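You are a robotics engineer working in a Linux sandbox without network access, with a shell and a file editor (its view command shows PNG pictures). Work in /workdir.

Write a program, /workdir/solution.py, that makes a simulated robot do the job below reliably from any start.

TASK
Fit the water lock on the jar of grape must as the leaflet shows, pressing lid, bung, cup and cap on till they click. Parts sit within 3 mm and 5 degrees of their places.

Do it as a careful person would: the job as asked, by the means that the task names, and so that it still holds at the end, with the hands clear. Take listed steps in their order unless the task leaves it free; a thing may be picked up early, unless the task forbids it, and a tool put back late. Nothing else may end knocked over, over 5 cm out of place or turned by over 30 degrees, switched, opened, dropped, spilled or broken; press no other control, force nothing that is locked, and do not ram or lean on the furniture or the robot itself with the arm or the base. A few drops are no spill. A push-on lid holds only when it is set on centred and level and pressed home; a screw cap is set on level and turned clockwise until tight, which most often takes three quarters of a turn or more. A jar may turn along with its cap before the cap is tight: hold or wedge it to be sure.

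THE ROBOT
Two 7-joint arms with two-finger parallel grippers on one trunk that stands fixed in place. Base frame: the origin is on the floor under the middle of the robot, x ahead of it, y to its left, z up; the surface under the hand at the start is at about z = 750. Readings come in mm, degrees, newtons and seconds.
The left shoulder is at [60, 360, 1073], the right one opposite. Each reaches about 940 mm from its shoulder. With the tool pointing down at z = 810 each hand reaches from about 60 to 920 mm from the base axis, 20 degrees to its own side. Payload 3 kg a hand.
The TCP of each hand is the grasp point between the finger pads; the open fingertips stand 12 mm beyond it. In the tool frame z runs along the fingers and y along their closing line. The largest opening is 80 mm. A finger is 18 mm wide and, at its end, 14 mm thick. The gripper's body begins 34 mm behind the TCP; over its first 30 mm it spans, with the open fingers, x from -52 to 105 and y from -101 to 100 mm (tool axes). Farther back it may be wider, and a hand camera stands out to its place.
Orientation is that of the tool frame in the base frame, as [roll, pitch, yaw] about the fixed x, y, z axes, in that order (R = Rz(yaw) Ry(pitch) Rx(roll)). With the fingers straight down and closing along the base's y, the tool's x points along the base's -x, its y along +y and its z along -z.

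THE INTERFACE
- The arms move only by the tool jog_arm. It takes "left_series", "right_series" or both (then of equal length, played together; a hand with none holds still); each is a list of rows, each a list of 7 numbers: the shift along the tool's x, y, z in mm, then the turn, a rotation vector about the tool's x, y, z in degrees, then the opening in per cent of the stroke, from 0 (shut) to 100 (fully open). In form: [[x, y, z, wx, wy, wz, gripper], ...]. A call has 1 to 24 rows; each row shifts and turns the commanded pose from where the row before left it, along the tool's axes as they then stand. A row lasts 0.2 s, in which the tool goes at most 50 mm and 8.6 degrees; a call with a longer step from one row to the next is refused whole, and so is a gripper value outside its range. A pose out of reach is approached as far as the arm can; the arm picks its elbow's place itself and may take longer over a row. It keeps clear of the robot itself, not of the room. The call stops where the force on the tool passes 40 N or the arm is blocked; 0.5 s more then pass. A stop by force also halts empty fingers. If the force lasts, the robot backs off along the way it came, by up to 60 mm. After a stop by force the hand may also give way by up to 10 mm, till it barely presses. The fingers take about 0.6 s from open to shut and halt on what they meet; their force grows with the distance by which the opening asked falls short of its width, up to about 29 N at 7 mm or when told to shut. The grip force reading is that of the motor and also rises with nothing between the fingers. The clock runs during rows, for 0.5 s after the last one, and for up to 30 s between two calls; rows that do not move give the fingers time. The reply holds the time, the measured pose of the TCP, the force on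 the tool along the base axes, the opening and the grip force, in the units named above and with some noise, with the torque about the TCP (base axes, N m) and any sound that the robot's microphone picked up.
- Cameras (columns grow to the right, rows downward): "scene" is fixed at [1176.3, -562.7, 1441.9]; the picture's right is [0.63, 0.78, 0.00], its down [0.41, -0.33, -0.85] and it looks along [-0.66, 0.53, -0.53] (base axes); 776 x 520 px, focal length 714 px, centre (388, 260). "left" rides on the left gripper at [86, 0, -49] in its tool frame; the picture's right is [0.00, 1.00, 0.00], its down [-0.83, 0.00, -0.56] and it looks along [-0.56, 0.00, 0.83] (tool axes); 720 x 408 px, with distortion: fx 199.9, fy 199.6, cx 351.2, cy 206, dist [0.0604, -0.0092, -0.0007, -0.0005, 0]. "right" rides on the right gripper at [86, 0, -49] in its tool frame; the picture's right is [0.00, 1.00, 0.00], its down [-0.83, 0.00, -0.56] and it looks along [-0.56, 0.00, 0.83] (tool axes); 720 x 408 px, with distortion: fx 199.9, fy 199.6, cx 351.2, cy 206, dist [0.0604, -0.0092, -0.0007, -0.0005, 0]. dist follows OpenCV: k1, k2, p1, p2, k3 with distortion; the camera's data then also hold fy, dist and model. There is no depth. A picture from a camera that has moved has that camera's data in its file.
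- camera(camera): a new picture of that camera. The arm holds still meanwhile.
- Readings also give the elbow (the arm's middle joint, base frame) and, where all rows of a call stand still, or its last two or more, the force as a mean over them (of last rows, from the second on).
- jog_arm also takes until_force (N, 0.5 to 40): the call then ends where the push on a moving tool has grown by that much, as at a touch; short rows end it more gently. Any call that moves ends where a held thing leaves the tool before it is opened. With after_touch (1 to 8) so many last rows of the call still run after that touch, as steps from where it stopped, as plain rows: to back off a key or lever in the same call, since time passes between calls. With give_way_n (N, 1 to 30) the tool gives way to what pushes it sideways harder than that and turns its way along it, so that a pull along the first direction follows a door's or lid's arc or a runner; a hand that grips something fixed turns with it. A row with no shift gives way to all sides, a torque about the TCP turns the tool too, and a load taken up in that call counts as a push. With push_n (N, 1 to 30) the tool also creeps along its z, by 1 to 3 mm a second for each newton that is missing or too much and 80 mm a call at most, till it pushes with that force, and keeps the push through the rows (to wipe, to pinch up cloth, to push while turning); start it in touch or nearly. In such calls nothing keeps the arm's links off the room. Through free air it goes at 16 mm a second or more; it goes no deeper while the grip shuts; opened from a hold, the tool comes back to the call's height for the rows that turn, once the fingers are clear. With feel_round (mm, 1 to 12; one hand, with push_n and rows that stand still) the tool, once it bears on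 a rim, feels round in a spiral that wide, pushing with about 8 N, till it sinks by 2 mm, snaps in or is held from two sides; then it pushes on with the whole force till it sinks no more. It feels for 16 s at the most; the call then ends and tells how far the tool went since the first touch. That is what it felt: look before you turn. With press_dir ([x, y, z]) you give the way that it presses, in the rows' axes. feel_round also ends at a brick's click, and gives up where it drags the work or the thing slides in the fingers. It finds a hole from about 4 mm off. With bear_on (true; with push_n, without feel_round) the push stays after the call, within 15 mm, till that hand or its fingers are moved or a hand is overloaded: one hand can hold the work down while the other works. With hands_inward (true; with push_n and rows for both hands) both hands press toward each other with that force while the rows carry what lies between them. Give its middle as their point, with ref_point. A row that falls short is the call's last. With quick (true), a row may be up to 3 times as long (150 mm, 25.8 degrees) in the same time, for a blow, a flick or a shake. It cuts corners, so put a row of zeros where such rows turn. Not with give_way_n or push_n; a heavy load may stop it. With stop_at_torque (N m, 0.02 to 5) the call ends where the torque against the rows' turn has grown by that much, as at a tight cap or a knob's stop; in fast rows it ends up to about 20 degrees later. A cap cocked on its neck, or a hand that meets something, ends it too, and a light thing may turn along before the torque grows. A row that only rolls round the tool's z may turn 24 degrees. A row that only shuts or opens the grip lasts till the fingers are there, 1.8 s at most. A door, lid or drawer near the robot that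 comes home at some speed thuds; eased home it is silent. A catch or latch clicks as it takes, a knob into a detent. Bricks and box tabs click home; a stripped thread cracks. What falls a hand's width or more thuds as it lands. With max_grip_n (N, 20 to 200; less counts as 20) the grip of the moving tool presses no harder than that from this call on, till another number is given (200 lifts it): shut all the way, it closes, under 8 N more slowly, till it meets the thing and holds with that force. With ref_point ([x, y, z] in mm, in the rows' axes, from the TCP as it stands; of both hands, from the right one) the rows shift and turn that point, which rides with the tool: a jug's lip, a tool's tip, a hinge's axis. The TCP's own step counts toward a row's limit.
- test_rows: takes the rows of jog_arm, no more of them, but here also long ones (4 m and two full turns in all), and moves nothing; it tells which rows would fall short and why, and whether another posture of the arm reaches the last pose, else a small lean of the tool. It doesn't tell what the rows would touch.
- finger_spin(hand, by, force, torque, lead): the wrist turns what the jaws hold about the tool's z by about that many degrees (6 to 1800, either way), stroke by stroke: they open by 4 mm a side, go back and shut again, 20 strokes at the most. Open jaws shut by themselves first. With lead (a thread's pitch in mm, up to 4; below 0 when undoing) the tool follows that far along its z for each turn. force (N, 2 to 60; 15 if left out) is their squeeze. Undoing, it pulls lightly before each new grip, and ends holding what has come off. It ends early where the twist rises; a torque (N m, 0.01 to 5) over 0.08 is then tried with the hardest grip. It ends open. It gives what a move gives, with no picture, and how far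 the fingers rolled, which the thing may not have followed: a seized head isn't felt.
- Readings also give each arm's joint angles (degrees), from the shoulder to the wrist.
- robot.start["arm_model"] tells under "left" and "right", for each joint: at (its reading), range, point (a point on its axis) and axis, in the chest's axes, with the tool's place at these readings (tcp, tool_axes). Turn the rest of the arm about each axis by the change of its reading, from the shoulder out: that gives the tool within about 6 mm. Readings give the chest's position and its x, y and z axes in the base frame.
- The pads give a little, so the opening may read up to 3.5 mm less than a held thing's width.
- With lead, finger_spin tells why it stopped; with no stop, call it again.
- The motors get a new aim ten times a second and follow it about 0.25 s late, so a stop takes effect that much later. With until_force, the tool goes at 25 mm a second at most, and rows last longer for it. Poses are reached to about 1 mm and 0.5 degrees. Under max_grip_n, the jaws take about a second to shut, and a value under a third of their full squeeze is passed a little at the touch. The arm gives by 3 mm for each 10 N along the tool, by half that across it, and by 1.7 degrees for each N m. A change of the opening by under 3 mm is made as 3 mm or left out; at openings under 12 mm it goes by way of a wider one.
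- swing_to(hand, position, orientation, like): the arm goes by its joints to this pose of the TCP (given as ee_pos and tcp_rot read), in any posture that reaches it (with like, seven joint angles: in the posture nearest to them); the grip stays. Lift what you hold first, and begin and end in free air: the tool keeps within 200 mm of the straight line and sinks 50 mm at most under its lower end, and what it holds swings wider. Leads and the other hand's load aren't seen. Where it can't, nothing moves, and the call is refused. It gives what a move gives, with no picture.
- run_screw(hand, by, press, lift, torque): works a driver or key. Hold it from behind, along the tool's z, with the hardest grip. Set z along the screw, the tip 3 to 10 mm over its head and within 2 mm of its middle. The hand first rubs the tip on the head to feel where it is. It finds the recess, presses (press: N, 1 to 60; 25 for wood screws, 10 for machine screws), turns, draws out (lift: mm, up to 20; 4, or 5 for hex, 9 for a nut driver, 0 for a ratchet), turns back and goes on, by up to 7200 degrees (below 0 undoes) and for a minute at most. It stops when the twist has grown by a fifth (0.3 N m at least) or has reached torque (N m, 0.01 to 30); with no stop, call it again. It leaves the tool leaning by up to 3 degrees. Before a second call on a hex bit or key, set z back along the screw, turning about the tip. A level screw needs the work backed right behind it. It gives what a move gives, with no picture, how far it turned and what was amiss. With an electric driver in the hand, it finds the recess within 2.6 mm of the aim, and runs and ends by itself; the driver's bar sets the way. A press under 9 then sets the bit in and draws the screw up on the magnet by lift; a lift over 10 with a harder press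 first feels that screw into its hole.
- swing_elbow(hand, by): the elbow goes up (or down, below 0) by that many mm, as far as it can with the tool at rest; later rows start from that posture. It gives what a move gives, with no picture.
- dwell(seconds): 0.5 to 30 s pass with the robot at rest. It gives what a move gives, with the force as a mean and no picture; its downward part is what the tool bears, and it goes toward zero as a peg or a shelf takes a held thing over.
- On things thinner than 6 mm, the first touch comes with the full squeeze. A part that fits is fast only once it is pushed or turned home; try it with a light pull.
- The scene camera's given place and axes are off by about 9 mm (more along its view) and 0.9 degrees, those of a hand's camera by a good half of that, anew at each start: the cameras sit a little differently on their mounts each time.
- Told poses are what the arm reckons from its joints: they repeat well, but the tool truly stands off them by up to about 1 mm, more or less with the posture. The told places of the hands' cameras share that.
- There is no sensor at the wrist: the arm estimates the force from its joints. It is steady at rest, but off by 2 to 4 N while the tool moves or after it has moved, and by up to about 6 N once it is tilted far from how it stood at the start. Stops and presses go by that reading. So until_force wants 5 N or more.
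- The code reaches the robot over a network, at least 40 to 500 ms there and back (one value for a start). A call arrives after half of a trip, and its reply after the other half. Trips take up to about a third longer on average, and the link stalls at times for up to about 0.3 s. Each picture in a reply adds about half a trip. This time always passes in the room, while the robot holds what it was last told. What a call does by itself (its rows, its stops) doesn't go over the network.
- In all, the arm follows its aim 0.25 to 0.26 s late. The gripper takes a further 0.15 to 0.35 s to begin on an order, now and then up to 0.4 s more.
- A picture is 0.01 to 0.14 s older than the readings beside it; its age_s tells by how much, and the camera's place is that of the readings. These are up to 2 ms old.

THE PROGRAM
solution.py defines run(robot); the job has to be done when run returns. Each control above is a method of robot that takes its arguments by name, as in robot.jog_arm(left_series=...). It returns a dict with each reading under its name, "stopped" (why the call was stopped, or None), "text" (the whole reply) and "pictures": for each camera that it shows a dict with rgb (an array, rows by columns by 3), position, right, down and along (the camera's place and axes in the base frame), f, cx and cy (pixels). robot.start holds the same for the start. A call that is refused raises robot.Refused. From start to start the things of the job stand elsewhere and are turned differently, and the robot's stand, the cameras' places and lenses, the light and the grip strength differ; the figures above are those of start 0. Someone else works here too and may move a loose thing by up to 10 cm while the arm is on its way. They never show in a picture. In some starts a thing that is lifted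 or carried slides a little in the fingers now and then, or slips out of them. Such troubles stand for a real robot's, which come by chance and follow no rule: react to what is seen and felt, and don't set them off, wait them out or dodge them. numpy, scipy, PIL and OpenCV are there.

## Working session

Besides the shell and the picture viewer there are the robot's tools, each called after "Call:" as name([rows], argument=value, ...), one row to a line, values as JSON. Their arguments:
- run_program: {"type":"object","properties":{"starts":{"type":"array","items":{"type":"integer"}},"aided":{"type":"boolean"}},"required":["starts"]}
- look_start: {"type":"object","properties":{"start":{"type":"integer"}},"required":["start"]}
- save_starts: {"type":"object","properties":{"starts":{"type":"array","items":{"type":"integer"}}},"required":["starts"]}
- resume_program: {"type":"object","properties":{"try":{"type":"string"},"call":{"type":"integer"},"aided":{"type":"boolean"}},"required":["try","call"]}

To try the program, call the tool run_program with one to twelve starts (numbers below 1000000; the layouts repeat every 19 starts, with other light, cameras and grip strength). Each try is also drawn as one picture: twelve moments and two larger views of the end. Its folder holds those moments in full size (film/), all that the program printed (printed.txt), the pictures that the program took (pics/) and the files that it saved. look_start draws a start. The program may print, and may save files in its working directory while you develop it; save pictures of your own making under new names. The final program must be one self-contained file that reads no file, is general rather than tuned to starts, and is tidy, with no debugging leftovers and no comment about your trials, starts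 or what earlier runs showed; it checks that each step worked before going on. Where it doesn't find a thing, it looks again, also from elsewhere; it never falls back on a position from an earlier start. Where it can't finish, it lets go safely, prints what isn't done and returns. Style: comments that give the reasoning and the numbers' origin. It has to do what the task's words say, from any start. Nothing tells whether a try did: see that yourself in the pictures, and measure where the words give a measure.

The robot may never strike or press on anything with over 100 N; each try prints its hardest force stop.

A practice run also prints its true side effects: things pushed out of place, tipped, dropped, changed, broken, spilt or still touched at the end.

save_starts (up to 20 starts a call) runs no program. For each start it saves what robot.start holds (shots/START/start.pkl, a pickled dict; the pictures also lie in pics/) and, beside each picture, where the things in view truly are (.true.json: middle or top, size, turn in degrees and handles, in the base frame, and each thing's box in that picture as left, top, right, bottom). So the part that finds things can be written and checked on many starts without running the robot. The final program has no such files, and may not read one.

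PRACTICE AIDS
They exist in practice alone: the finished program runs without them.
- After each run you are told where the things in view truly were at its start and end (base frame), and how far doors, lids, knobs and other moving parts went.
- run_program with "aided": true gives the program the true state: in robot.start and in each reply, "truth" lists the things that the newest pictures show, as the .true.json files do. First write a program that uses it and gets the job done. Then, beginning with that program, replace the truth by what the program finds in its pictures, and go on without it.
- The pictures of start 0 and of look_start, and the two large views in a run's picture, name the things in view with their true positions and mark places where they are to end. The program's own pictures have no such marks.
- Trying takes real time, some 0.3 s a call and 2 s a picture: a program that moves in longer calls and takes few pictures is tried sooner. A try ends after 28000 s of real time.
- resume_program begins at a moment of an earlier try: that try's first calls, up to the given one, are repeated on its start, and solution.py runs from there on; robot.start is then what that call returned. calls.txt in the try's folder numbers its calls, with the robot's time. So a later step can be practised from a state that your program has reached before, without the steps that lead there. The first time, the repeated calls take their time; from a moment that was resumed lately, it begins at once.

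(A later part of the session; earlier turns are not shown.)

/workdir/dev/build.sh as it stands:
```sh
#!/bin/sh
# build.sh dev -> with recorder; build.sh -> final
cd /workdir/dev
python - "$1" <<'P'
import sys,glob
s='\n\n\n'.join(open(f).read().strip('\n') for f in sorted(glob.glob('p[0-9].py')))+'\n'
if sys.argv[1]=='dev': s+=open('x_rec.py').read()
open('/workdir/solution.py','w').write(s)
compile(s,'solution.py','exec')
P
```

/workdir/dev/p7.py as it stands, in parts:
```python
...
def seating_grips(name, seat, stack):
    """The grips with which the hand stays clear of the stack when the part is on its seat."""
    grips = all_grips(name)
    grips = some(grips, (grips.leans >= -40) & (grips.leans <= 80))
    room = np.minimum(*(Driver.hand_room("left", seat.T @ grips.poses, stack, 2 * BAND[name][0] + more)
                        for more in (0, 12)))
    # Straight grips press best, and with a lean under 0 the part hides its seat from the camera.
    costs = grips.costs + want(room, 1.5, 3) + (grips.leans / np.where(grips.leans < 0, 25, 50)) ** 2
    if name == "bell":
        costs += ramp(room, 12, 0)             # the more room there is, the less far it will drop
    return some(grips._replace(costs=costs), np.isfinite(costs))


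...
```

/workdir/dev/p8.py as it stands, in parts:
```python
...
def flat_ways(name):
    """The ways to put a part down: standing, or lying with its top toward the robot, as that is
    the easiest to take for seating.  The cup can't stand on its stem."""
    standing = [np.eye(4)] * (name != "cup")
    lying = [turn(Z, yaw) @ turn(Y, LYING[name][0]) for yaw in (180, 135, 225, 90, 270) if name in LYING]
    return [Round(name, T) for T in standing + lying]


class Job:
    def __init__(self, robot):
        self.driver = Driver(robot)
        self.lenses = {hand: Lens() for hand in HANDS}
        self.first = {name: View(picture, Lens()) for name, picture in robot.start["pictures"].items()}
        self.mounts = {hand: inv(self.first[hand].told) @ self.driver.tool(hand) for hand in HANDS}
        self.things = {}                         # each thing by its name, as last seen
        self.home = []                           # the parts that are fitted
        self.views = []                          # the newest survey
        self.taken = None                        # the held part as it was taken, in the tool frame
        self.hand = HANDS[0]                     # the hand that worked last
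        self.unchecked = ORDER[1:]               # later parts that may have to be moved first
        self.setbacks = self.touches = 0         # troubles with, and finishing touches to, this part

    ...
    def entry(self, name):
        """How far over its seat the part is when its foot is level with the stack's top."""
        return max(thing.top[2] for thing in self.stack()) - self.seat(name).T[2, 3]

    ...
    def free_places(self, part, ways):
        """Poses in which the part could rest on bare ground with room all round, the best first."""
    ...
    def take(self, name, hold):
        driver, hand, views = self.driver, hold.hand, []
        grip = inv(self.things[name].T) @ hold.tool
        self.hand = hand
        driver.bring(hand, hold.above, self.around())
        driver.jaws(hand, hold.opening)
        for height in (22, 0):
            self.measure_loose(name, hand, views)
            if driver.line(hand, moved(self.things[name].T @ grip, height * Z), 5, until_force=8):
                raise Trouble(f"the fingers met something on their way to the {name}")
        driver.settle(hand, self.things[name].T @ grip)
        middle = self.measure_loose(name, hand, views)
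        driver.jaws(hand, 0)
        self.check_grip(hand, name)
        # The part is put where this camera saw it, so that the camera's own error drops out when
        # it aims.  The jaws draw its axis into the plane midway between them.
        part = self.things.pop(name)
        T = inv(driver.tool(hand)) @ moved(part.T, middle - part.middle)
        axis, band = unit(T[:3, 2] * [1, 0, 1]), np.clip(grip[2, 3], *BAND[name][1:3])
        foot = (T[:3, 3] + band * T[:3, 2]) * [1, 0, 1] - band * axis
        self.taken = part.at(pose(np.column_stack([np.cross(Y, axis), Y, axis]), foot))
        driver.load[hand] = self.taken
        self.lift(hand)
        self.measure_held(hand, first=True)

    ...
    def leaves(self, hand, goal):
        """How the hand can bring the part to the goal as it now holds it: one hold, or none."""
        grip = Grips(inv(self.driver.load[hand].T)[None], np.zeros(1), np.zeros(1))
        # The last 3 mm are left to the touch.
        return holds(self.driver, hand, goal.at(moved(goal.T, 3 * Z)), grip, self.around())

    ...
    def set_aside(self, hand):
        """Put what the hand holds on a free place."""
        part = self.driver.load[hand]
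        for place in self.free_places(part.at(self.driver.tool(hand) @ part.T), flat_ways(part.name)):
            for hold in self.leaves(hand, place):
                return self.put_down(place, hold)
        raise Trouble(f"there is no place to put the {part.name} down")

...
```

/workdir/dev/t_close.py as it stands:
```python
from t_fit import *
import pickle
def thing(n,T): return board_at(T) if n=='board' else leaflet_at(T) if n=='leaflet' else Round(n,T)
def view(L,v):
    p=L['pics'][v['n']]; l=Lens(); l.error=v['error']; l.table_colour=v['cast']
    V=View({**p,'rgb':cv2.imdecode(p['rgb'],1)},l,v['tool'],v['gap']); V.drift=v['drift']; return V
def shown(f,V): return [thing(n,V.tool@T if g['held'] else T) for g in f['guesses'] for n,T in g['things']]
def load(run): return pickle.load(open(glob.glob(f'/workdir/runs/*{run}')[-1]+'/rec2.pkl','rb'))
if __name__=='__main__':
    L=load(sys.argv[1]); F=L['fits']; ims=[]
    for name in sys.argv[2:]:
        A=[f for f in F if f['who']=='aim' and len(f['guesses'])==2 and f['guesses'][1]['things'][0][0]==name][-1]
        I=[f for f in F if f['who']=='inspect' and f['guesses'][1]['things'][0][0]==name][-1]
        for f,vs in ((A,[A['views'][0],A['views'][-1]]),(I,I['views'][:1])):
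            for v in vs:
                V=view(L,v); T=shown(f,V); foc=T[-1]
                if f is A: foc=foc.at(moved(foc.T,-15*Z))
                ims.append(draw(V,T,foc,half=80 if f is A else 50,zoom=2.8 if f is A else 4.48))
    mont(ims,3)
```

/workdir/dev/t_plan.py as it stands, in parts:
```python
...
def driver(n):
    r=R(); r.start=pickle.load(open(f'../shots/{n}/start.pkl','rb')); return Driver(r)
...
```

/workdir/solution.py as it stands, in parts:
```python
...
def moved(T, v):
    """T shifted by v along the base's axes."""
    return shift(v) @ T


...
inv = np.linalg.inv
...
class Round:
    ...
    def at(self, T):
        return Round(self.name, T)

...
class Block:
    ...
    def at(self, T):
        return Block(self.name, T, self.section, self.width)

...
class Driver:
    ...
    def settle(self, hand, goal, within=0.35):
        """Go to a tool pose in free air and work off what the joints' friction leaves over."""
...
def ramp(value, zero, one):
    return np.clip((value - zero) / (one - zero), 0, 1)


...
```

```bash
cd /workdir/dev; cat p6.py; cat rec.py x_rec.py t_run.py
```

```text
# ------------------------------------------------------------------------------ finding things

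MUST = BOARD + 107           # level of the must in the jar


def votes(name, views, things, points):
    """How well the points have a thing's colour, 0 to 1, in the views that see them."""
    flat = points.reshape(-1, 3)
    seen = np.array([view.sees(flat, things) for view in views])
    tint = np.array([view.sample(view.tint(name), view.project(flat)) for view in views])
    return ((seen * tint).sum(0) / (seen.sum(0) + 0.3)).reshape(points.shape[:-1])


def slide(name, views, things, centre, half, cell, shapes):
    """Slide shapes over a square about the centre; gives the places and each shape's scores there.

    A shape is two sets of points: those that should have the thing's colour, those that shouldn't.
    Only on a thing itself do all views agree on its colour, so the votes are squared."""
    shapes = [[np.round(points / cell).astype(int) for points in shape] for shape in shapes]
    every = np.vstack([points for shape in shapes for points in shape])
    reach, levels, n = np.abs(every[:, :2]).max(), np.unique(every[:, 2]), int(half / cell)
    steps = np.arange(-n - reach, n + reach + 1) * cell
    grid = np.stack(np.meshgrid(centre[0] + steps, centre[1] + steps, levels * cell, indexing="ij"), -1)
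    windows = np.lib.stride_tricks.sliding_window_view(
        votes(name, views, things, grid) ** 2, (2 * n + 1, 2 * n + 1), (0, 1))

    def mean(p):
        return windows[p[:, 0] + reach, p[:, 1] + reach, np.searchsorted(levels, p[:, 2])].mean(0)

    places = grid[reach:-reach, reach:-reach, 0].reshape(-1, 3) * [1, 1, 0]
    return places, np.array([(mean(inside) - mean(outside)).ravel() for inside, outside in shapes])


def best_of(places, scores):
    shape, place = np.unravel_index(scores.argmax(), scores.shape)
    return shape, places[place], scores.max()


def find_jar(views, lidded):
    """The jar, by the pink disc of its must or by the lid on it; None if it is not seen."""
    name, z, radius = ("lid", BOARD + SEAT["lid"] + 13, 42) if lidded else ("jar", MUST, 50)
    _, place, score = best_of(*slide(name, views, [], (650, 0), 480, 5.0,
                                     [(disc(radius, z), ring(radius + 22, z))]))
    return Round("jar", shift(place + BOARD * Z)) if score > 0.2 else None


def find_board(views, things, near):
    def frame(grow):
        x, y = 130 + grow, 210 + grow
        return np.array([p for u in np.linspace(-0.9, 0.9, 9) for s in (-1, 1)
                         for p in ((u * x, s * y, BOARD), (s * x, u * y, BOARD))])

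    turns = turn(Z, np.arange(-90, 90, 3))
    shape, place, score = best_of(*slide("board", views, things, near, 180, 4.0,
                                         [(apply(T, frame(-10)), apply(T, frame(10))) for T in turns]))
    return board_at(moved(turns[shape], place + TABLE * Z)) if score > 0.2 else None


def find_holder(views, things, board):
    """The wooden peg on the board that the cup can stand in: a dark hole with wood all round."""
    top = BOARD + 28
    places, dark = slide("hole", views, things, board.middle, 220, 2.0, [(disc(3, top), ring(12, top))])
    likely = places[np.argsort(-dark[0])[:400]]
    wood = votes("board", views, things, likely[:, None] + ring(12, top)).mean(1)
    score = np.sort(dark[0])[::-1][:400] * (wood > 0.6)
    return Round("holder", shift(likely[score.argmax()] + BOARD * Z)) if score.max() > 0.1 else None


def find_leaflet(views, things, near):
    """The leaflet beside the board, by its white page and the bare table round that."""
    def page(u, y):
        return [-134 * u, y, TABLE + 265 * u]

    across = np.linspace(-195, 195, 9)
    inside = np.array([page(u, y) for u in (0.04, 0.25, 0.5) for y in across])
    outside = np.array([[14, y, TABLE] for y in across]
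                       + [page(u, y) for u in (0.04, 0.25, 0.5) for y in (-226, 226)])
    turns = turn(Z, np.arange(0, 360, 4))
    shape, place, score = best_of(*slide("leaflet", views, things, near, 520, 8.0,
                                         [(apply(T, inside), apply(T, outside)) for T in turns]))
    return leaflet_at(moved(turns[shape], place + TABLE * Z)) if score > 0.2 else None


# Leans of a part's axis from upright at which it can rest: standing, propped on the board's edge,
# lying, upside down.
LEANS = {"lid": (0, 10, 155, 180), "bung": (0, 18, 72, 90, 180), "cup": (0, 78, 90, 102, 180),
         "bell": (0, 72, 90), "cap": (0, 18)}


# The share of a part's outline that must be met in the pictures; the clear cup's edges are faint.
FOUND = {"lid": 0.55, "bung": 0.6, "cup": 0.42, "bell": 0.55, "cap": 0.6}


def resting_ways(name, leans, grounds):
    """The part in each way that it may rest, its middle over the origin."""
    ways = []
    for lean in leans:
        for yaw in np.linspace(0, 360, 1 + int(30 * np.sin(np.radians(lean))), endpoint=False):
            part = Round(name, turn(Z, yaw) @ turn(Y, lean))
            for ground in grounds:
                ways.append(part.at(moved(part.T, [*-part.middle[:2], ground - part.lowest()])))
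    return ways


# A part's lean when it lies on flat ground, and the middle of the length on which it then bears.
LYING = {"bung": (72, 12), "cup": (90, 52), "bell": (90, 20)}


def laid(part, lean, ground):
    """The part turned the shortest way to a lean and set on level ground."""
    hinge = unit(np.cross(Z, part.axis) + 1e-9 * Y)
    part = part.at(shift(part.middle) @ turn(hinge, lean - angle_between(part.axis, Z))
                   @ shift(-part.middle) @ part.T)
    return part.at(moved(part.T, (ground - part.lowest()) * Z))


def at_rest(part, board):
    """Where a part can only rest flat, that tells its lean and height better than pictures do."""
    lean = angle_between(part.axis, Z)
    if lean < 15 or lean > 174:
        flat, foot = 180 * (lean > 90), apply(part.T, ring(part.radius, part.height / 2))
    elif part.name in LYING and abs(lean - LYING[part.name][0]) < 8:
        flat, middle = LYING[part.name]
        foot = apply(part.T, np.outer([0, 2 * middle], Z))
        foot = np.linspace(*foot) if part.name != "cup" else np.linspace(*foot)[12:-12]
    else:
        return part
    outside = board.distance(np.vstack([foot.mean(0), foot]) * [1, 1, 0] + (BOARD - 4) * Z)
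    ground = BOARD if outside[0] < -2 else TABLE if outside.min() > 0 else np.inf
    return laid(part, flat, ground) if abs(part.lowest() - ground) < 5 else part


def teeters(part, board):
    """Whether a part lies on the board with its weight within 8 mm of the edge."""
    if part.name not in LYING or abs(part.axis[2]) > 0.1 or part.lowest() < BOARD - 3:
        return False
    weight = part.T[:3, 3] + LYING[part.name][1] * part.axis
    return board.distance(ring(8, BOARD - 4) + weight * [1, 1, 0]).max() > 0


def right_way_round(bell, views, things):
    """The bell's outline is the same both ways round, so its ends are told apart by their shading:
    the middle is darker than the rim by 0.45 or more (log brightness) in the open end, and by
    0.15 at most in the closed one.  Close views count for more."""
    evidence = 0
    for view in views:
        for h, sign in ((0, -1), (bell.height, 1)):
            rim, inside = apply(bell.T, ring(10.4, h)), apply(bell.T, disc(7, h))
            sight = view.eye - rim.mean(0)
            if angle_between(sight, sign * bell.axis) < 66 and view.sees(rim, things).all():
                rim, inside = (view.sample(view.colour()[2], view.project(p)) for p in (rim, inside))
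                evidence += sign * (np.median(rim) - np.percentile(inside, 25) - 0.3) / (sight @ sight)
    return bell.at(bell.T @ shift(bell.height * Z) @ turn(X, 180)) if evidence > 0 else bell


def find_near(ways, views, things, centre, half):
    """The part in one of these ways of resting near a place, by its colour and then its edges."""
    name, size = ways[0].name, np.hypot(ways[0].radius, ways[0].height / 2)
    # Points spread evenly through the part: the best pose is the one that fills most of the patch.
    body = np.vstack([ring(0.8 * r, h, 1 + int(r * r / 20)) for _, r, h0, h1 in ways[0].tubes
                      for h in np.arange(h0 + 1.5, h1, 3)])
    spots, scores = slide(name, views, things, centre, half, 2.0,
                          [(apply(way.T, body), ring(size + 12, way.middle[2])) for way in ways])
    guesses = []
    for k in np.argsort(-scores.max(1)):
        way = ways[k].at(moved(ways[k].T, spots[scores[k].argmax()]))
        # The best few that differ in their lean or point well apart.
        if len(guesses) < 8 and not any(abs(way.axis[2] - g.things[0].axis[2]) < 1e-6 and
                                        angle_between(way.axis, g.things[0].axis) < 60
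                                        for g in guesses):
            guesses.append(Guess([way], (5, 5, 3), 8))
    for guess in guesses:
        fit([guess], views, things, (4, 3, 2, 1.5))
    grounds = [way.lowest() for way in ways]
    resting = [g for g in guesses if min(grounds) - 4 < g.things[0].lowest() < max(grounds) + 5]
    best = max(resting, key=lambda guess: guess.agreement * (guess.seen > 25), default=None)
    return best.things[0] if best and best.agreement >= FOUND[name] and best.seen > 25 else None


def find_part(name, views, things, near):
    """A loose part on the table or the board: the three best patches of its colour are tried."""
    ways = resting_ways(name, LEANS[name], (TABLE, (TABLE + BOARD) / 2, BOARD))
    size = np.hypot(ways[0].radius, ways[0].height / 2)
    places, (score,) = slide(name, views, things, near, 440, 4.0, [
        (disc(0.8 * ways[0].radius, BOARD + 12), ring(size + 12, BOARD + 12))])
    for _ in range(3):
        patch = places[score.argmax()]
        if score.max() < 0.1:
            break
        score[np.linalg.norm(places - patch, axis=1) < 40] = 0
        part = find_near(ways, views, things, patch, 26)
        if part:
            return part
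    return None


def find_perched(name, views, stack):
    """A part that has come to rest on the stack: anywhere from its seat to the top, or on the lid."""
    top = max(thing.top[2] for thing in stack)
    grounds = list(np.linspace(BOARD + SEAT[name], top, 5)) + [BOARD + SEAT["lid"] + 13]
    part = find_near(resting_ways(name, (0, 15, 35, 72, 90), grounds), views, stack, stack[0].middle, 44)
    return right_way_round(part, views, stack) if part and name == "bell" else part


def fit_in_hand(part, view, first):
    """Fit a held part (posed in the tool frame) to a picture; also tells whether it has shifted.

    One picture tells the depth poorly, and a highlight may pass for an edge, so the part is kept
    close to where it was unless it fits clearly better elsewhere.  Only the first picture may move
    it sideways: that shows where this camera sees the plane midway between the pads."""
    def tried(x, z, pitch, freedom, reaches):
        across, along, degrees = freedom
        guess = Guess([part.at(shift([x, 0, z]) @ turn(Y, pitch) @ part.T)],
                      (across, 1 if first else 0.02, along), (0.02, degrees, 0.02), held=True)
        fit([guess], [view], reaches=reaches)
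        return guess

    def merit(guess):
        return guess.agreement - 0.01 * min(sum(gap_between(guess.things[0].T, part.T)), 20)

    best = unmoved = tried(0, 0, 0, (0.4, 0.4, 0.6), (3, 2, 1.5))
    # A carried part slides along the fingers and turns a little; it goes further, and across them,
    # only as the jaws shut or when it is knocked.
    slides = itertools.product((0,), (-3, 0, 3, 6, 10), (-6, 0, 6))
    knocks = itertools.product((-6, 0, 6), (-6, 0, 6, 12), (-24, -12, 0, 12, 24))
    for starts, freedom, below in ((slides, (0.3, 2.5, 2), 0.85),
                                   (knocks, (2.5, 2.5, 4), (0.85 if first else 0.55) * FOUND[part.name])):
        if best.agreement < below:
            rival = max((tried(*start, freedom, (6, 4, 3, 2, 1.5)) for start in starts), key=merit)
            if merit(rival) > best.agreement + 0.07:
                best = rival
    return best, best is not unmoved
"""dev only: records what a run saw"""
import pickle, cv2, numpy as np
class Rec:
    def __init__(s, robot): s._r=robot; s.start=robot.start; s.Refused=robot.Refused; s.log=[]; s.tag=''
    def __getattr__(s, name):
        f=getattr(s._r,name)
        def call(**kw):
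            r=f(**kw); d=dict(r)
            d['pictures']={c:{**p,'rgb':cv2.imencode('.png',p['rgb'])[1]} for c,p in r.get('pictures',{}).items()}
            s.log.append((name,kw,s.tag,d)); return r
        return call
    def save(s,name='rec.pkl'): pickle.dump(dict(start=dict(s.start),log=s.log),open(name,'wb'))
def load(run):
    """-> start, list of (camera, picture, readings, tag, truth)"""
    L=pickle.load(open(run+'/rec.pkl','rb')); now=L['start']; out=[]
    for name,kw,tag,d in L['log']:
        if 'left_ee_pos' in d: now=d
        for c,p in d['pictures'].items():
            out.append((c,{**p,'rgb':cv2.imdecode(p['rgb'],1)},now,tag,d.get('truth')))
    return L['start'],out

SHORT={'water lock bell':'bell','collared lid':'lid','rubber bung':'bung','water lock cup':'cup','vented cap':'cap','jar of grape must':'jar','wine board':'board','water lock leaflet':'leaflet'}
class Light(Rec):
    """records readings and numbers the pictures (the run's pics/ folder has them)"""
    def __init__(s,robot):
        Rec.__init__(s,robot); s.truth={}; s.pics=[]; s.see(robot.start)
    def see(s,d):
        for t in d.get('truth') or []: s.truth[SHORT.get(t['name'],t['name'])]=t
    def __getattr__(s,name):
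        f=getattr(s._r,name)
        def call(**kw):
            r=f(**kw); s.see(r); d=dict(r); d['pictures']={}
            for c,p in r.get('pictures',{}).items():
                p['n']=len(s.pics); s.pics.append({**p,'rgb':cv2.imencode('.png',p['rgb'])[1],'call':len(s.log),'cam':c})
            s.log.append((name,kw,s.tag,d)); return r
        return call
SCENE=False
def instrument(G):
    import sys
    fit,init,run0=G['fit'],G['View'].__init__,G['run']; out=[]; R=[]
    def spy(guesses,views,others=(),*a,**k):
        before=[[(t.name,t.T) for t in g.things] for g in guesses]
        fit(guesses,views,others,*a,**k); who=sys._getframe(1).f_code.co_name
        if who=='track': who=sys._getframe(2).f_code.co_name+'/'+str(len(a and a[0]))
        if who=='tried': who='measure_held'
        if who=='find_near' or (who=='measure_held' and len(k['reaches'])>3): return
        out.append(dict(who=who,i=len(R[0].log),truth=dict(R[0].truth),others=[(t.name,t.T) for t in others],
            guesses=[dict(held=g.held,before=b,things=[(t.name,t.T) for t in g.things],agreement=g.agreement,seen=g.seen) for g,b in zip(guesses,before)],
            views=[dict(n=v.n,error=v.lens.error.copy(),drift=v.drift.copy(),cast=v.lens.table_colour,tool=v.tool,gap=v.gap) for v in views]))
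    def keep(self,picture,*a,**k): init(self,picture,*a,**k); self.n=picture.get('n')
    G['View'].__init__=keep; G['fit']=spy
    J=G['Job']; ev=[]
    def wrap(m):
        f=getattr(J,m)
        def g(self,*a,**k):
            e=dict(m=m,i0=len(R[0].log),args=[x if isinstance(x,(str,int,float)) else (x.hand,round(float(x.cost),1),int(x.lean)) if hasattr(x,'lean') else getattr(x,'name',None) for x in a]); ev.append(e)
            try:
                r=f(self,*a,**k); e['ret']=r if isinstance(r,np.ndarray) else None
                if SCENE and m in('measure_held','take_stock'): e['scene']=R[0].camera(camera='scene')['pictures']['scene']['n']; e['view']=getattr(r,'n',None)
                return r
            except G['Trouble'] as t: e['trouble']=str(t); raise
            finally: e.update(i1=len(R[0].log),truth=dict(R[0].truth),things={n:t.T for n,t in self.things.items()},load={h:(l.name,l.T,self.driver.tool(h),self.taken.T) for h,l in self.driver.load.items() if l},clicks=self.driver.clicks)
        setattr(J,m,g)
    for m in ('take_stock','take','measure_held','aim','press_home','drop_in','inspect','nudge','press_from_above','put_down','back_off'): wrap(m)
    def run(robot):
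        R.append(Light(robot))
        try: run0(R[0])
        finally: pickle.dump(dict(start=dict(robot.start),log=R[0].log,pics=R[0].pics,fits=out,events=ev),open('rec2.pkl','wb'))
    return run


import sys; sys.path.insert(0,'/workdir/dev')
import rec as _rec
run = _rec.instrument(globals())
from t_close import *
def summary(run,verbose):
    L=pickle.load(open(run+'/rec2.pkl','rb')); log=L['log']; out=[]; tr=L['events'][-1]['truth']
    for e in L['events']:
        m=e['m']; T=e['truth']; s=None
        heard=' '.join(l[7:] for _,_,_,d in log[e['i0']:e['i1']] for l in d['text'].splitlines() if l.startswith('heard'))
        if m=='take': s=f"\n   {e['args'][0]} {e['args'][1][0][0]} c{e['args'][1][1]} l{e['args'][1][2]}"
        elif m=='aim' and 'trouble' not in e:
            (h,(n,Tl,tool,taken)),=e['load'].items(); p=Round(n,tool@Tl); j=e['things']['jar'][:3,3]
            top=T[(['jar']+ORDER)[ORDER.index(n)] if n!='cap' else 'cup']['centre']
            s=f"aim(stack{(j-top)[:2].round(1)})"
        elif m=='press_home':
            a=[x for x in L['events'] if x['m']=='aim' and x['i0']==e['i0']][0]
            if a.get('ret') is not None:
                h=e['args'][1][0]; s=''
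                for n,kw,_,d in log[a['i1']:e['i1']]:
                    if 'until_force' in kw or 'push_n' in kw: s+=f"{'F' if 'feel_round' in kw else ''}{kw.get('push_n','t')}{(d[h+'_ee_pos']-a['ret'][:3,3]).round(0).astype(int)}".replace('  ',' ').replace('[ ','[')
                s+=' '+heard
        elif m=='inspect' and e['args'][0] not in e['things']: s='insp-none'
        elif m=='inspect' and 'trouble' not in e:
            n=e['args'][0]; p=Round(n,e['things'][n]); j=e['things']['jar'][:3,3]
            s=f"insp{(p.T[:3,3]-j-SEAT[n]*Z).round(1)}t{angle_between(p.axis,Z):.0f}"+(f" true{np.subtract(T[n]['centre'],T['cup']['centre'])[:2]}" if n=='bell' else '')
        elif m in('nudge','press_from_above','put_down','take_stock','back_off'): s=f"{m} {heard}".strip()
        if m=='measure_held' and e['load']:
            (h,(n,Tl,tool,taken)),=e['load'].items(); p=Round(n,tool@Tl); err=(p.middle-T[n]['centre'])@tool[:3,:3]
            dt=angle_between(p.axis,Z)-T[n]['tilt']
            if verbose or abs(err).max()>2.5 or abs(dt)>2.5: s=f"held{err.round(1)}t{dt:.0f}"
            if out and 'prev' in dir() and prev[0]==n and prev[2]>lasttake and not np.allclose(prev[1],taken): s=(s or '')+f" SLID{np.round(gap_between(prev[1],taken),1)}"
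            prev=(n,taken,e['i0'])
        if m=='take': lasttake=e['i0']
        if 'trouble' in e and not any(e['trouble'] in o for o in out[-2:]): s=(s or '')+f" !!{e['trouble']}"
        if s: out.append(s)
    j=np.array(tr['jar']['centre']); want={'lid':928,'bung':941,'cup':969,'bell':979,'cap':1006}
    errs={n:(np.linalg.norm(np.subtract(tr[n]['centre'],[*j[:2],want[n]])),tr[n]['tilt']) for n in ORDER}
    ok=all(a<=3 and b<=5 for a,b in errs.values())
    print(run.split('/')[-1],'layout',int(run.split('start')[-1])%19,'OK' if ok else 'FAIL',[round(float(a),1) for a,b in errs.values()],*out)
if __name__=='__main__':
    for run in sorted(glob.glob(f'/workdir/runs/{sys.argv[1]}*')): summary(run,len(sys.argv)>2)
```

```bash
cd /workdir/dev; python - <<'E'
s=open('p7.py').read()
s=s.replace('''        costs += ramp(room, 12, 0)             # the more room there is, the less far it will drop
''','''        # The more room there is, the less far it will drop; past a lean of 50 degrees the camera
        # is too low to see the stack well.
        costs += ramp(room, 12, 0) + (grips.leans - 50).clip(0) / 10
''')
open('p7.py','w').write(s)
s=open('p8.py').read()
s=s.replace('''        """Put what the hand holds on a free place."""
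        part = self.driver.load[hand]
        for place in self.free_places(part.at(self.driver.tool(hand) @ part.T), flat_ways(part.name)):
            for hold in self.leaves(hand, place):
''','''        """Put what the hand holds on a free place, or else back where it was taken."""
        part = self.driver.load[hand]
        places = self.free_places(part.at(self.driver.tool(hand) @ part.T), flat_ways(part.name))
        for place in itertools.chain(places, [self.origin]):
            for hold in self.leaves(hand, place):
''')
s=s.replace('''        part = self.things.pop(name)
        T = inv(driver''','''        part = self.origin = self.things.pop(name)
        T = inv(driver''')
s=s.replace('''        self.taken = None                        # the held part as it was taken, in the tool frame
''','''        self.origin = None                       # the held part as it lay
        self.taken = None                        # the same as it was taken, in the tool frame
''')
open('p8.py','w').write(s)
E
cat > x_off.py <<'E'

# dev only: drop the bell off centre on purpose, to exercise the nudge
_aim0 = Job.aim
_n=[0]
def _aim(self, name, hold):
    tool=_aim0(self,name,hold)
    if name=='bell' and _n[0]==0:
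        _n[0]+=1
        rng=np.random.default_rng(int(self.things['jar'].T[0,3]*7))
        a=rng.uniform(0,2*np.pi); r=rng.uniform(3,6)
        v=np.array([r*np.cos(a),r*np.sin(a),0]); print('offset',v.round(1))
        tool=moved(tool,v); self.driver.settle(hold.hand,moved(tool,(self.entry(name)+3)*Z))
    return tool
Job.aim=_aim
E
./build.sh dev; python - <<'E'
s=open('/workdir/solution.py').read()
i=s.index("import sys; sys.path.insert")
open('/workdir/solution.py','w').write(s[:i]+open('/workdir/dev/x_off.py').read()+'\n'+s[i:])
E
cat t_job.py t_close.py; ls /workdir/runs | tail -3; df -h /workdir | tail -1
```

```text
from t_close import *
exec(source(7,8))
class R: pass
def job_at(run,k,m='take_stock'):
    """Job as after the k-th event m"""
    L=load(run); r=R(); r.start=L['start']; J=Job(r); e=[e for e in L['events'] if e['m']==m][k]
    J.things={n:thing(n,T) for n,T in e['things'].items()}
    J.home=[n for n in ORDER if n in J.things and J.offset(J.things[n])[0]<0.1]
    f=[f for f in L['fits'] if f['who'].startswith(('find_a','fit_fix')) and f['i']<=e['i1']][-1]
    J.views=[view(L,v) for v in f['views']]; J.driver.now=[d for _,_,_,d in L['log'][:e['i1']] if 'left_ee_pos' in d][-1]
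    return L,J,e
if __name__=='__main__':
    L,J,e=job_at(sys.argv[1],int(sys.argv[2])); name=J.next; part=J.things[name]
    print(J.home,part.middle.round(1),part.axis.round(2),e['truth'][name])
    print('direct',[(round(c,1),t.hand,t.lean) for c,t,l in J.direct_carries(part)])
    grips=all_grips(name); takes=[h for hand in HANDS for h in holds(J.driver,hand,part,grips,J.around(name))]
    print('takes',[(round(h.cost,1),h.hand[0],int(h.lean)) for h in takes])
    for place in itertools.islice(J.free_places(part,flat_ways(name)),14):
        mv=carries(J.driver,takes,grips,place,J.around(name)); th=J.direct_carries(place)
        print(place.middle.round(),place.axis.round(1),[round(m[0],1) for m in mv[:1]],[round(m[0],1) for m in th[:1]])
from t_fit import *
import pickle
def thing(n,T): return board_at(T) if n=='board' else leaflet_at(T) if n=='leaflet' else Round(n,T)
def view(L,v):
    p=L['pics'][v['n']]; l=Lens(); l.error=v['error']; l.table_colour=v['cast']
    V=View({**p,'rgb':cv2.imdecode(p['rgb'],1)},l,v['tool'],v['gap']); V.drift=v['drift']; return V
def shown(f,V): return [thing(n,V.tool@T if g['held'] else T) for g in f['guesses'] for n,T in g['things']]
def load(run): return pickle.load(open(glob.glob(f'/workdir/runs/*{run}')[-1]+'/rec2.pkl','rb'))
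if __name__=='__main__':
    L=load(sys.argv[1]); F=L['fits']; ims=[]
    for name in sys.argv[2:]:
        A=[f for f in F if f['who']=='aim' and len(f['guesses'])==2 and f['guesses'][1]['things'][0][0]==name][-1]
        I=[f for f in F if f['who']=='inspect' and f['guesses'][1]['things'][0][0]==name][-1]
        for f,vs in ((A,[A['views'][0],A['views'][-1]]),(I,I['views'][:1])):
            for v in vs:
                V=view(L,v); T=shown(f,V); foc=T[-1]
                if f is A: foc=foc.at(moved(foc.T,-15*Z))
                ims.append(draw(V,T,foc,half=80 if f is A else 50,zoom=2.8 if f is A else 4.48))
    mont(ims,3)
016_start74
016_start75
016_start86
/dev/vda        252G  4.0G   78G   5% /
```

Call:
run_program(starts=[92,93,76,77], aided=true)

```text
start 92: the program ran to its end; ended at 726 s after 469 calls; force stops 0; side effects: none; picture: runs/017_start92/film.png
truly, at the start (base frame, mm): water lock bell middle [744.0, 84.0, 761.0], turned 104.0 degrees; collared lid middle [587.0, -333.0, 772.0], turned 3.0 degrees; rubber bung middle [661.0, -234.0, 771.0], turned -134.0 degrees; water lock cup middle [530.0, 114.0, 773.0], turned 125.0 degrees; vented cap middle [643.0, 89.0, 764.0], turned -48.0 degrees; jar of grape must middle [570.0, -125.0, 840.0], turned 90.0 degrees; wine board middle [590.0, -125.0, 768.0], turned 90.0 degrees; water lock leaflet middle [335.0, -456.0, 883.0], turned 89.0 degrees
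truly, at the end (base frame, mm): water lock bell middle [494.0, -477.0, 762.0], turned -96.0 degrees; collared lid middle [571.0, -125.0, 928.0], turned -72.0 degrees; rubber bung middle [571.0, -125.0, 941.0], turned 166.0 degrees; water lock cup middle [571.0, -125.0, 969.0], turned 43.0 degrees; vented cap middle [643.0, 89.0, 764.0], turned -48.0 degrees; water lock leaflet middle [335.0, -456.0, 883.0], turned 89.0 degrees
Moving the bell to a better place.
Trouble: the bell is not where it was seen.
Moving the bell to a better place.
The lid is fitted.
The bung is fitted.
The cup is fitted.
offset [-5.1  2.1  0. ]
Trouble: the bell met something on its way into the cup.
Trouble: a swing of the right arm stopped: stopped (right hand): the held thing left the tool; the commanded pose is now the measured one.
Trouble: no hand can take the bell where it lies.
Trouble: no hand can take the bell where it lies.
Trouble: no hand can take the bell where it lies.
Trouble: no hand can take the bell where it lies.
Not done: bell, cap not fitted.

start 93: the program ran to its end; ended at 510 s after 380 calls; force stops 0; side effects: none; picture: runs/017_start93/film.png
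truly, at the start (base frame, mm): water lock bell middle [595.0, -3.0, 778.0], turned -110.0 degrees; collared lid middle [693.0, 148.0, 772.0], turned 161.0 degrees; rubber bung middle [504.0, 143.0, 765.0], turned -80.0 degrees; water lock cup middle [779.0, -198.0, 779.0], turned 34.0 degrees; vented cap middle [520.0, -145.0, 763.0], turned 86.0 degrees; jar of grape must middle [680.0, -25.0, 840.0], turned -90.0 degrees; wine board middle [660.0, -25.0, 768.0], turned -90.0 degrees; water lock leaflet middle [939.0, 197.0, 883.0], turned -89.0 degrees
truly, at the end (base frame, mm): water lock bell middle [680.0, -25.0, 978.0], turned -70.0 degrees; collared lid middle [681.0, -25.0, 928.0], turned -148.0 degrees; rubber bung middle [681.0, -25.0, 941.0], turned -105.0 degrees; water lock cup middle [681.0, -25.0, 969.0], turned -108.0 degrees; vented cap middle [681.0, -25.0, 1006.0], turned 71.0 degrees
Trouble: the lid is not where it was seen.
The lid is fitted.
The bung is fitted.
The cup is fitted.
offset [-3.2  1.7  0. ]
The bell is fitted.
The cap is fitted.
The water lock is fitted.

start 76: the program ran to its end; ended at 561 s after 457 calls; force stops 0; side effects: none; picture: runs/017_start76/film.png
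truly, at the start (base frame, mm): water lock bell middle [674.0, -134.0, 778.0], turned -10.0 degrees; collared lid middle [574.0, -192.0, 771.0], turned -3.0 degrees; rubber bung middle [609.0, -74.0, 771.0], turned -29.0 degrees; water lock cup middle [483.0, 224.0, 779.0], turned 99.0 degrees; vented cap middle [678.0, 237.0, 765.0], turned -122.0 degrees; water lock leaflet middle [327.0, -226.0, 883.0], turned 95.0 degrees; jar of grape must middle [570.0, 25.0, 840.0], turned 90.0 degrees; wine board middle [590.0, 25.0, 768.0], turned 90.0 degrees
truly, at the end (base frame, mm): water lock bell middle [571.0, 25.0, 978.0], turned -25.0 degrees; collared lid middle [571.0, 25.0, 928.0], turned 117.0 degrees; rubber bung middle [571.0, 25.0, 941.0], turned -105.0 degrees; water lock cup middle [571.0, 25.0, 969.0], turned 3.0 degrees; vented cap middle [571.0, 25.0, 1006.0], turned 92.0 degrees
Moving the cup to a better place.
The lid is fitted.
Trouble: the bung is not where it was seen.
The bung is fitted.
The cup is fitted.
offset [-5.5  1.6  0. ]
Trouble: the bell met something on its way into the cup.
The bell is fitted.
The cap is fitted.
The water lock is fitted.

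start 77: the program ran to its end; ended at 480 s after 327 calls; force stops 0; side effects: none; picture: runs/017_start77/film.png
truly, at the start (base frame, mm): water lock bell middle [818.0, 21.0, 778.0], turned 74.0 degrees; collared lid middle [692.0, -229.0, 772.0], turned -110.0 degrees; rubber bung middle [789.0, -175.0, 771.0], turned -2.0 degrees; water lock cup middle [605.0, 83.0, 779.0], turned -118.0 degrees; vented cap middle [780.0, 80.0, 765.0], turned -87.0 degrees; water lock leaflet middle [440.0, -379.0, 883.0], turned 91.0 degrees; jar of grape must middle [670.0, -75.0, 840.0], turned 90.0 degrees; wine board middle [690.0, -75.0, 768.0], turned 90.0 degrees
truly, at the end (base frame, mm): water lock bell middle [670.0, -74.0, 979.0], turned 103.0 degrees; collared lid middle [670.0, -75.0, 928.0], turned -20.0 degrees; rubber bung middle [670.0, -75.0, 941.0], turned -75.0 degrees; water lock cup middle [670.0, -75.0, 969.0], turned 66.0 degrees; vented cap middle [670.0, -75.0, 1006.0], turned -103.0 degrees; water lock leaflet middle [440.0, -379.0, 883.0], turned 91.0 degrees
The lid is fitted.
The bung is fitted.
The cup is fitted.
offset [1.9 2.8 0. ]
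The bell is fitted.
The cap is fitted.
The water lock is fitted.
```

```bash
cd /workdir/dev; python t_run.py 017 | cut -c1-620; ls ../runs/017_start92; ls ../runs/017_start92/film
```

```text
017_start76 layout 0 OK [0.0, 0.0, 0.0, 1.0, 0.0] take_stock 
   cup l c0.5 l-120 put_down take_stock 
   lid r c0.1 l0 t[-1 0 3]16[-1 0 2] snap aim(stack[ 1.2 -0.5]) insp[-0.2 -0.1  0.3]t0 
   bung r c1.6 l10 !!the bung is not where it was seen back_off take_stock 
   bung r c1.0 l10 t[0 0 11]F16[1 1 1]16[1 1 1]24[1 1 0] snap aim(stack[ 0.7 -0.4])  SLID[3.7 0.2] insp[0.3 0.5 0. ]t1 
   cup l c1.3 l40 t[0 0 25]F16[1 2 -1] snap aim(stack[ 1.3 -0.1]) held[ 2.5 -1.8 -1.9]t-1 insp[ 0.4 -0.1 -0. ]t0 
   bell r c0.3 l0  !!the bell met something on its way into the cup aim(stack[ 0.5 -0.3]) back_off take_stock aim(stack[-0.1 -0. ]) held[ 1.3  0.1 -2.7]t0 SLID[5.6 1.1] insp[ 1.3  1.2 -0.5]t0 true[0. 1.] nudge insp[ 0.5  0.1 -0.9]t0 true[0. 0.] 
   cap l c0.0 l0 t[0 0 1]16[0 0 0]24[0 0 0] snap, pop snap aim(stack[-1.7 -1. ]) insp[ 0.8 -0.1 -0.6]t2
017_start77 layout 1 OK [0.0, 0.0, 0.0, 1.0, 0.0] take_stock 
   lid r c0.1 l0 t[2 0 3]16[2 0 2] snap aim(stack[-1.7 -0.3]) insp[0.8 0.  1.2]t0 
   bung r c1.1 l10 t[1 0 11]F16[2 0 1]16[3 0 1]24[2 0 -1] snap aim(stack[-1.2 -0.2]) insp[ 0.5  0.2 -0.1]t1 
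   cup l c1.8 l40 t[1 0 1]16[1 0 1]24[0 0 -1] snap aim(stack[0.5 1.6]) insp[ 0.3  0.6 -0.6]t1 
   bell l c1.1 l30 aim(stack[-1.   1.6]) insp[ 1.5  2.5 -1.2]t0 true[2. 3.] nudge insp[-0.2  1.1 -1.7]t0 true[0. 1.] 
   cap l c0.5 l10 t[0 0 1]16[0 0 0] snap aim(stack[-0.3  1. ]) insp[ 0.5 -0.2 -0.3]t1
017_start92 layout 16 FAIL [0.0, 0.0, 0.0, 420.6, 331.0] take_stock 
   bell l c0.3 l-110 !!the bell is not where it was seen back_off take_stock 
   bell l c0.3 l110 held[1.  0.6 1.1]t9 put_down held[1.1 0.  1.1]t10 SLID[0.2 0.8] take_stock 
   lid r c0.1 l0 t[0 0 3]16[-1 0 1] snap aim(stack[0.2 1.3]) insp[-0.2 -0.2  0.6]t1 
   bung r c0.5 l0 t[0 1 1]16[1 1 1]24[0 1 0] snap aim(stack[-0.2  0.8]) insp[ 0.8  0.6 -0.4]t2 
   cup l c1.3 l40 t[-1 0 24]F16[-1 0 1]16[-1 0 1]24[-1 0 0] snap aim(stack[2.5 1. ]) insp[ 0.1 -0.4  0.5]t0 
   bell r c2.3 l50  !!the bell met something on its way into the cup aim(stack[ 1.4 -0.5]) held[-0.4  0.4 -0.8]t-3 held[-0.5  1.  -1.7]t-3 back_off take_stock thud !!a swing of the right arm stopped: stopped (right hand): the held thing left the tool; the commanded pose is now the measured one back_off take_stock back_off take_stock back_off take_stock back_off take_stock back_off
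017_start93 layout 17 OK [0.0, 0.0, 0.0, 1.4, 0.0] take_stock 
   lid l c0.1 l0 !!the lid is not where it was seen back_off take_stock 
   lid r c0.1 l0 t[0 0 8]F16[-1 0 3]16[0 0 1] snap aim(stack[1.2 0.8]) insp[ 1.  -1.5  1.1]t1 
   bung r c1.7 l30 t[0 0 14]F16[-2 2 2]16[-2 2 2]24[-2 2 0] snap aim(stack[ 1.7 -0.3]) held[-3.  -0.8 -0.7]t-1 held[-2.5 -0.3 -0.2]t-1 insp[-0.   0.5 -0.6]t2 
   cup r c2.7 l70 held[ 0.1 -0.2 -2.6]t0 t[0 0 23]F16[-2 -1 -1] snap aim(stack[ 1.8 -1.3]) insp[-0.4 -1.1  0.5]t1 
   bell r c1.2 l30 aim(stack[ 1.1 -1.3]) insp[-1.9 -0.1 -1.1]t0 true[-1.  0.] nudge insp[-1.8 -0.1 -1.4]t0 true[-1.  0.] nudge insp[-1.6  0.1 -1.5]t0 true[-1.  1.] 
   cap l c0.2 l10 t[0 0 2]16[0 0 0] snap aim(stack[-1.6 -0.5]) insp[ 0.4 -0.3  0.1]t2
calls.txt
film
film.png
pics
printed.txt
rec2.pkl
solution.py
00_0s.png
01_22s.png
02_72s.png
03_97s.png
04_126s.png
05_180s.png
06_224s.png
07_311s.png
08_387s.png
09_478s.png
10_660s.png
11_726s.png
```

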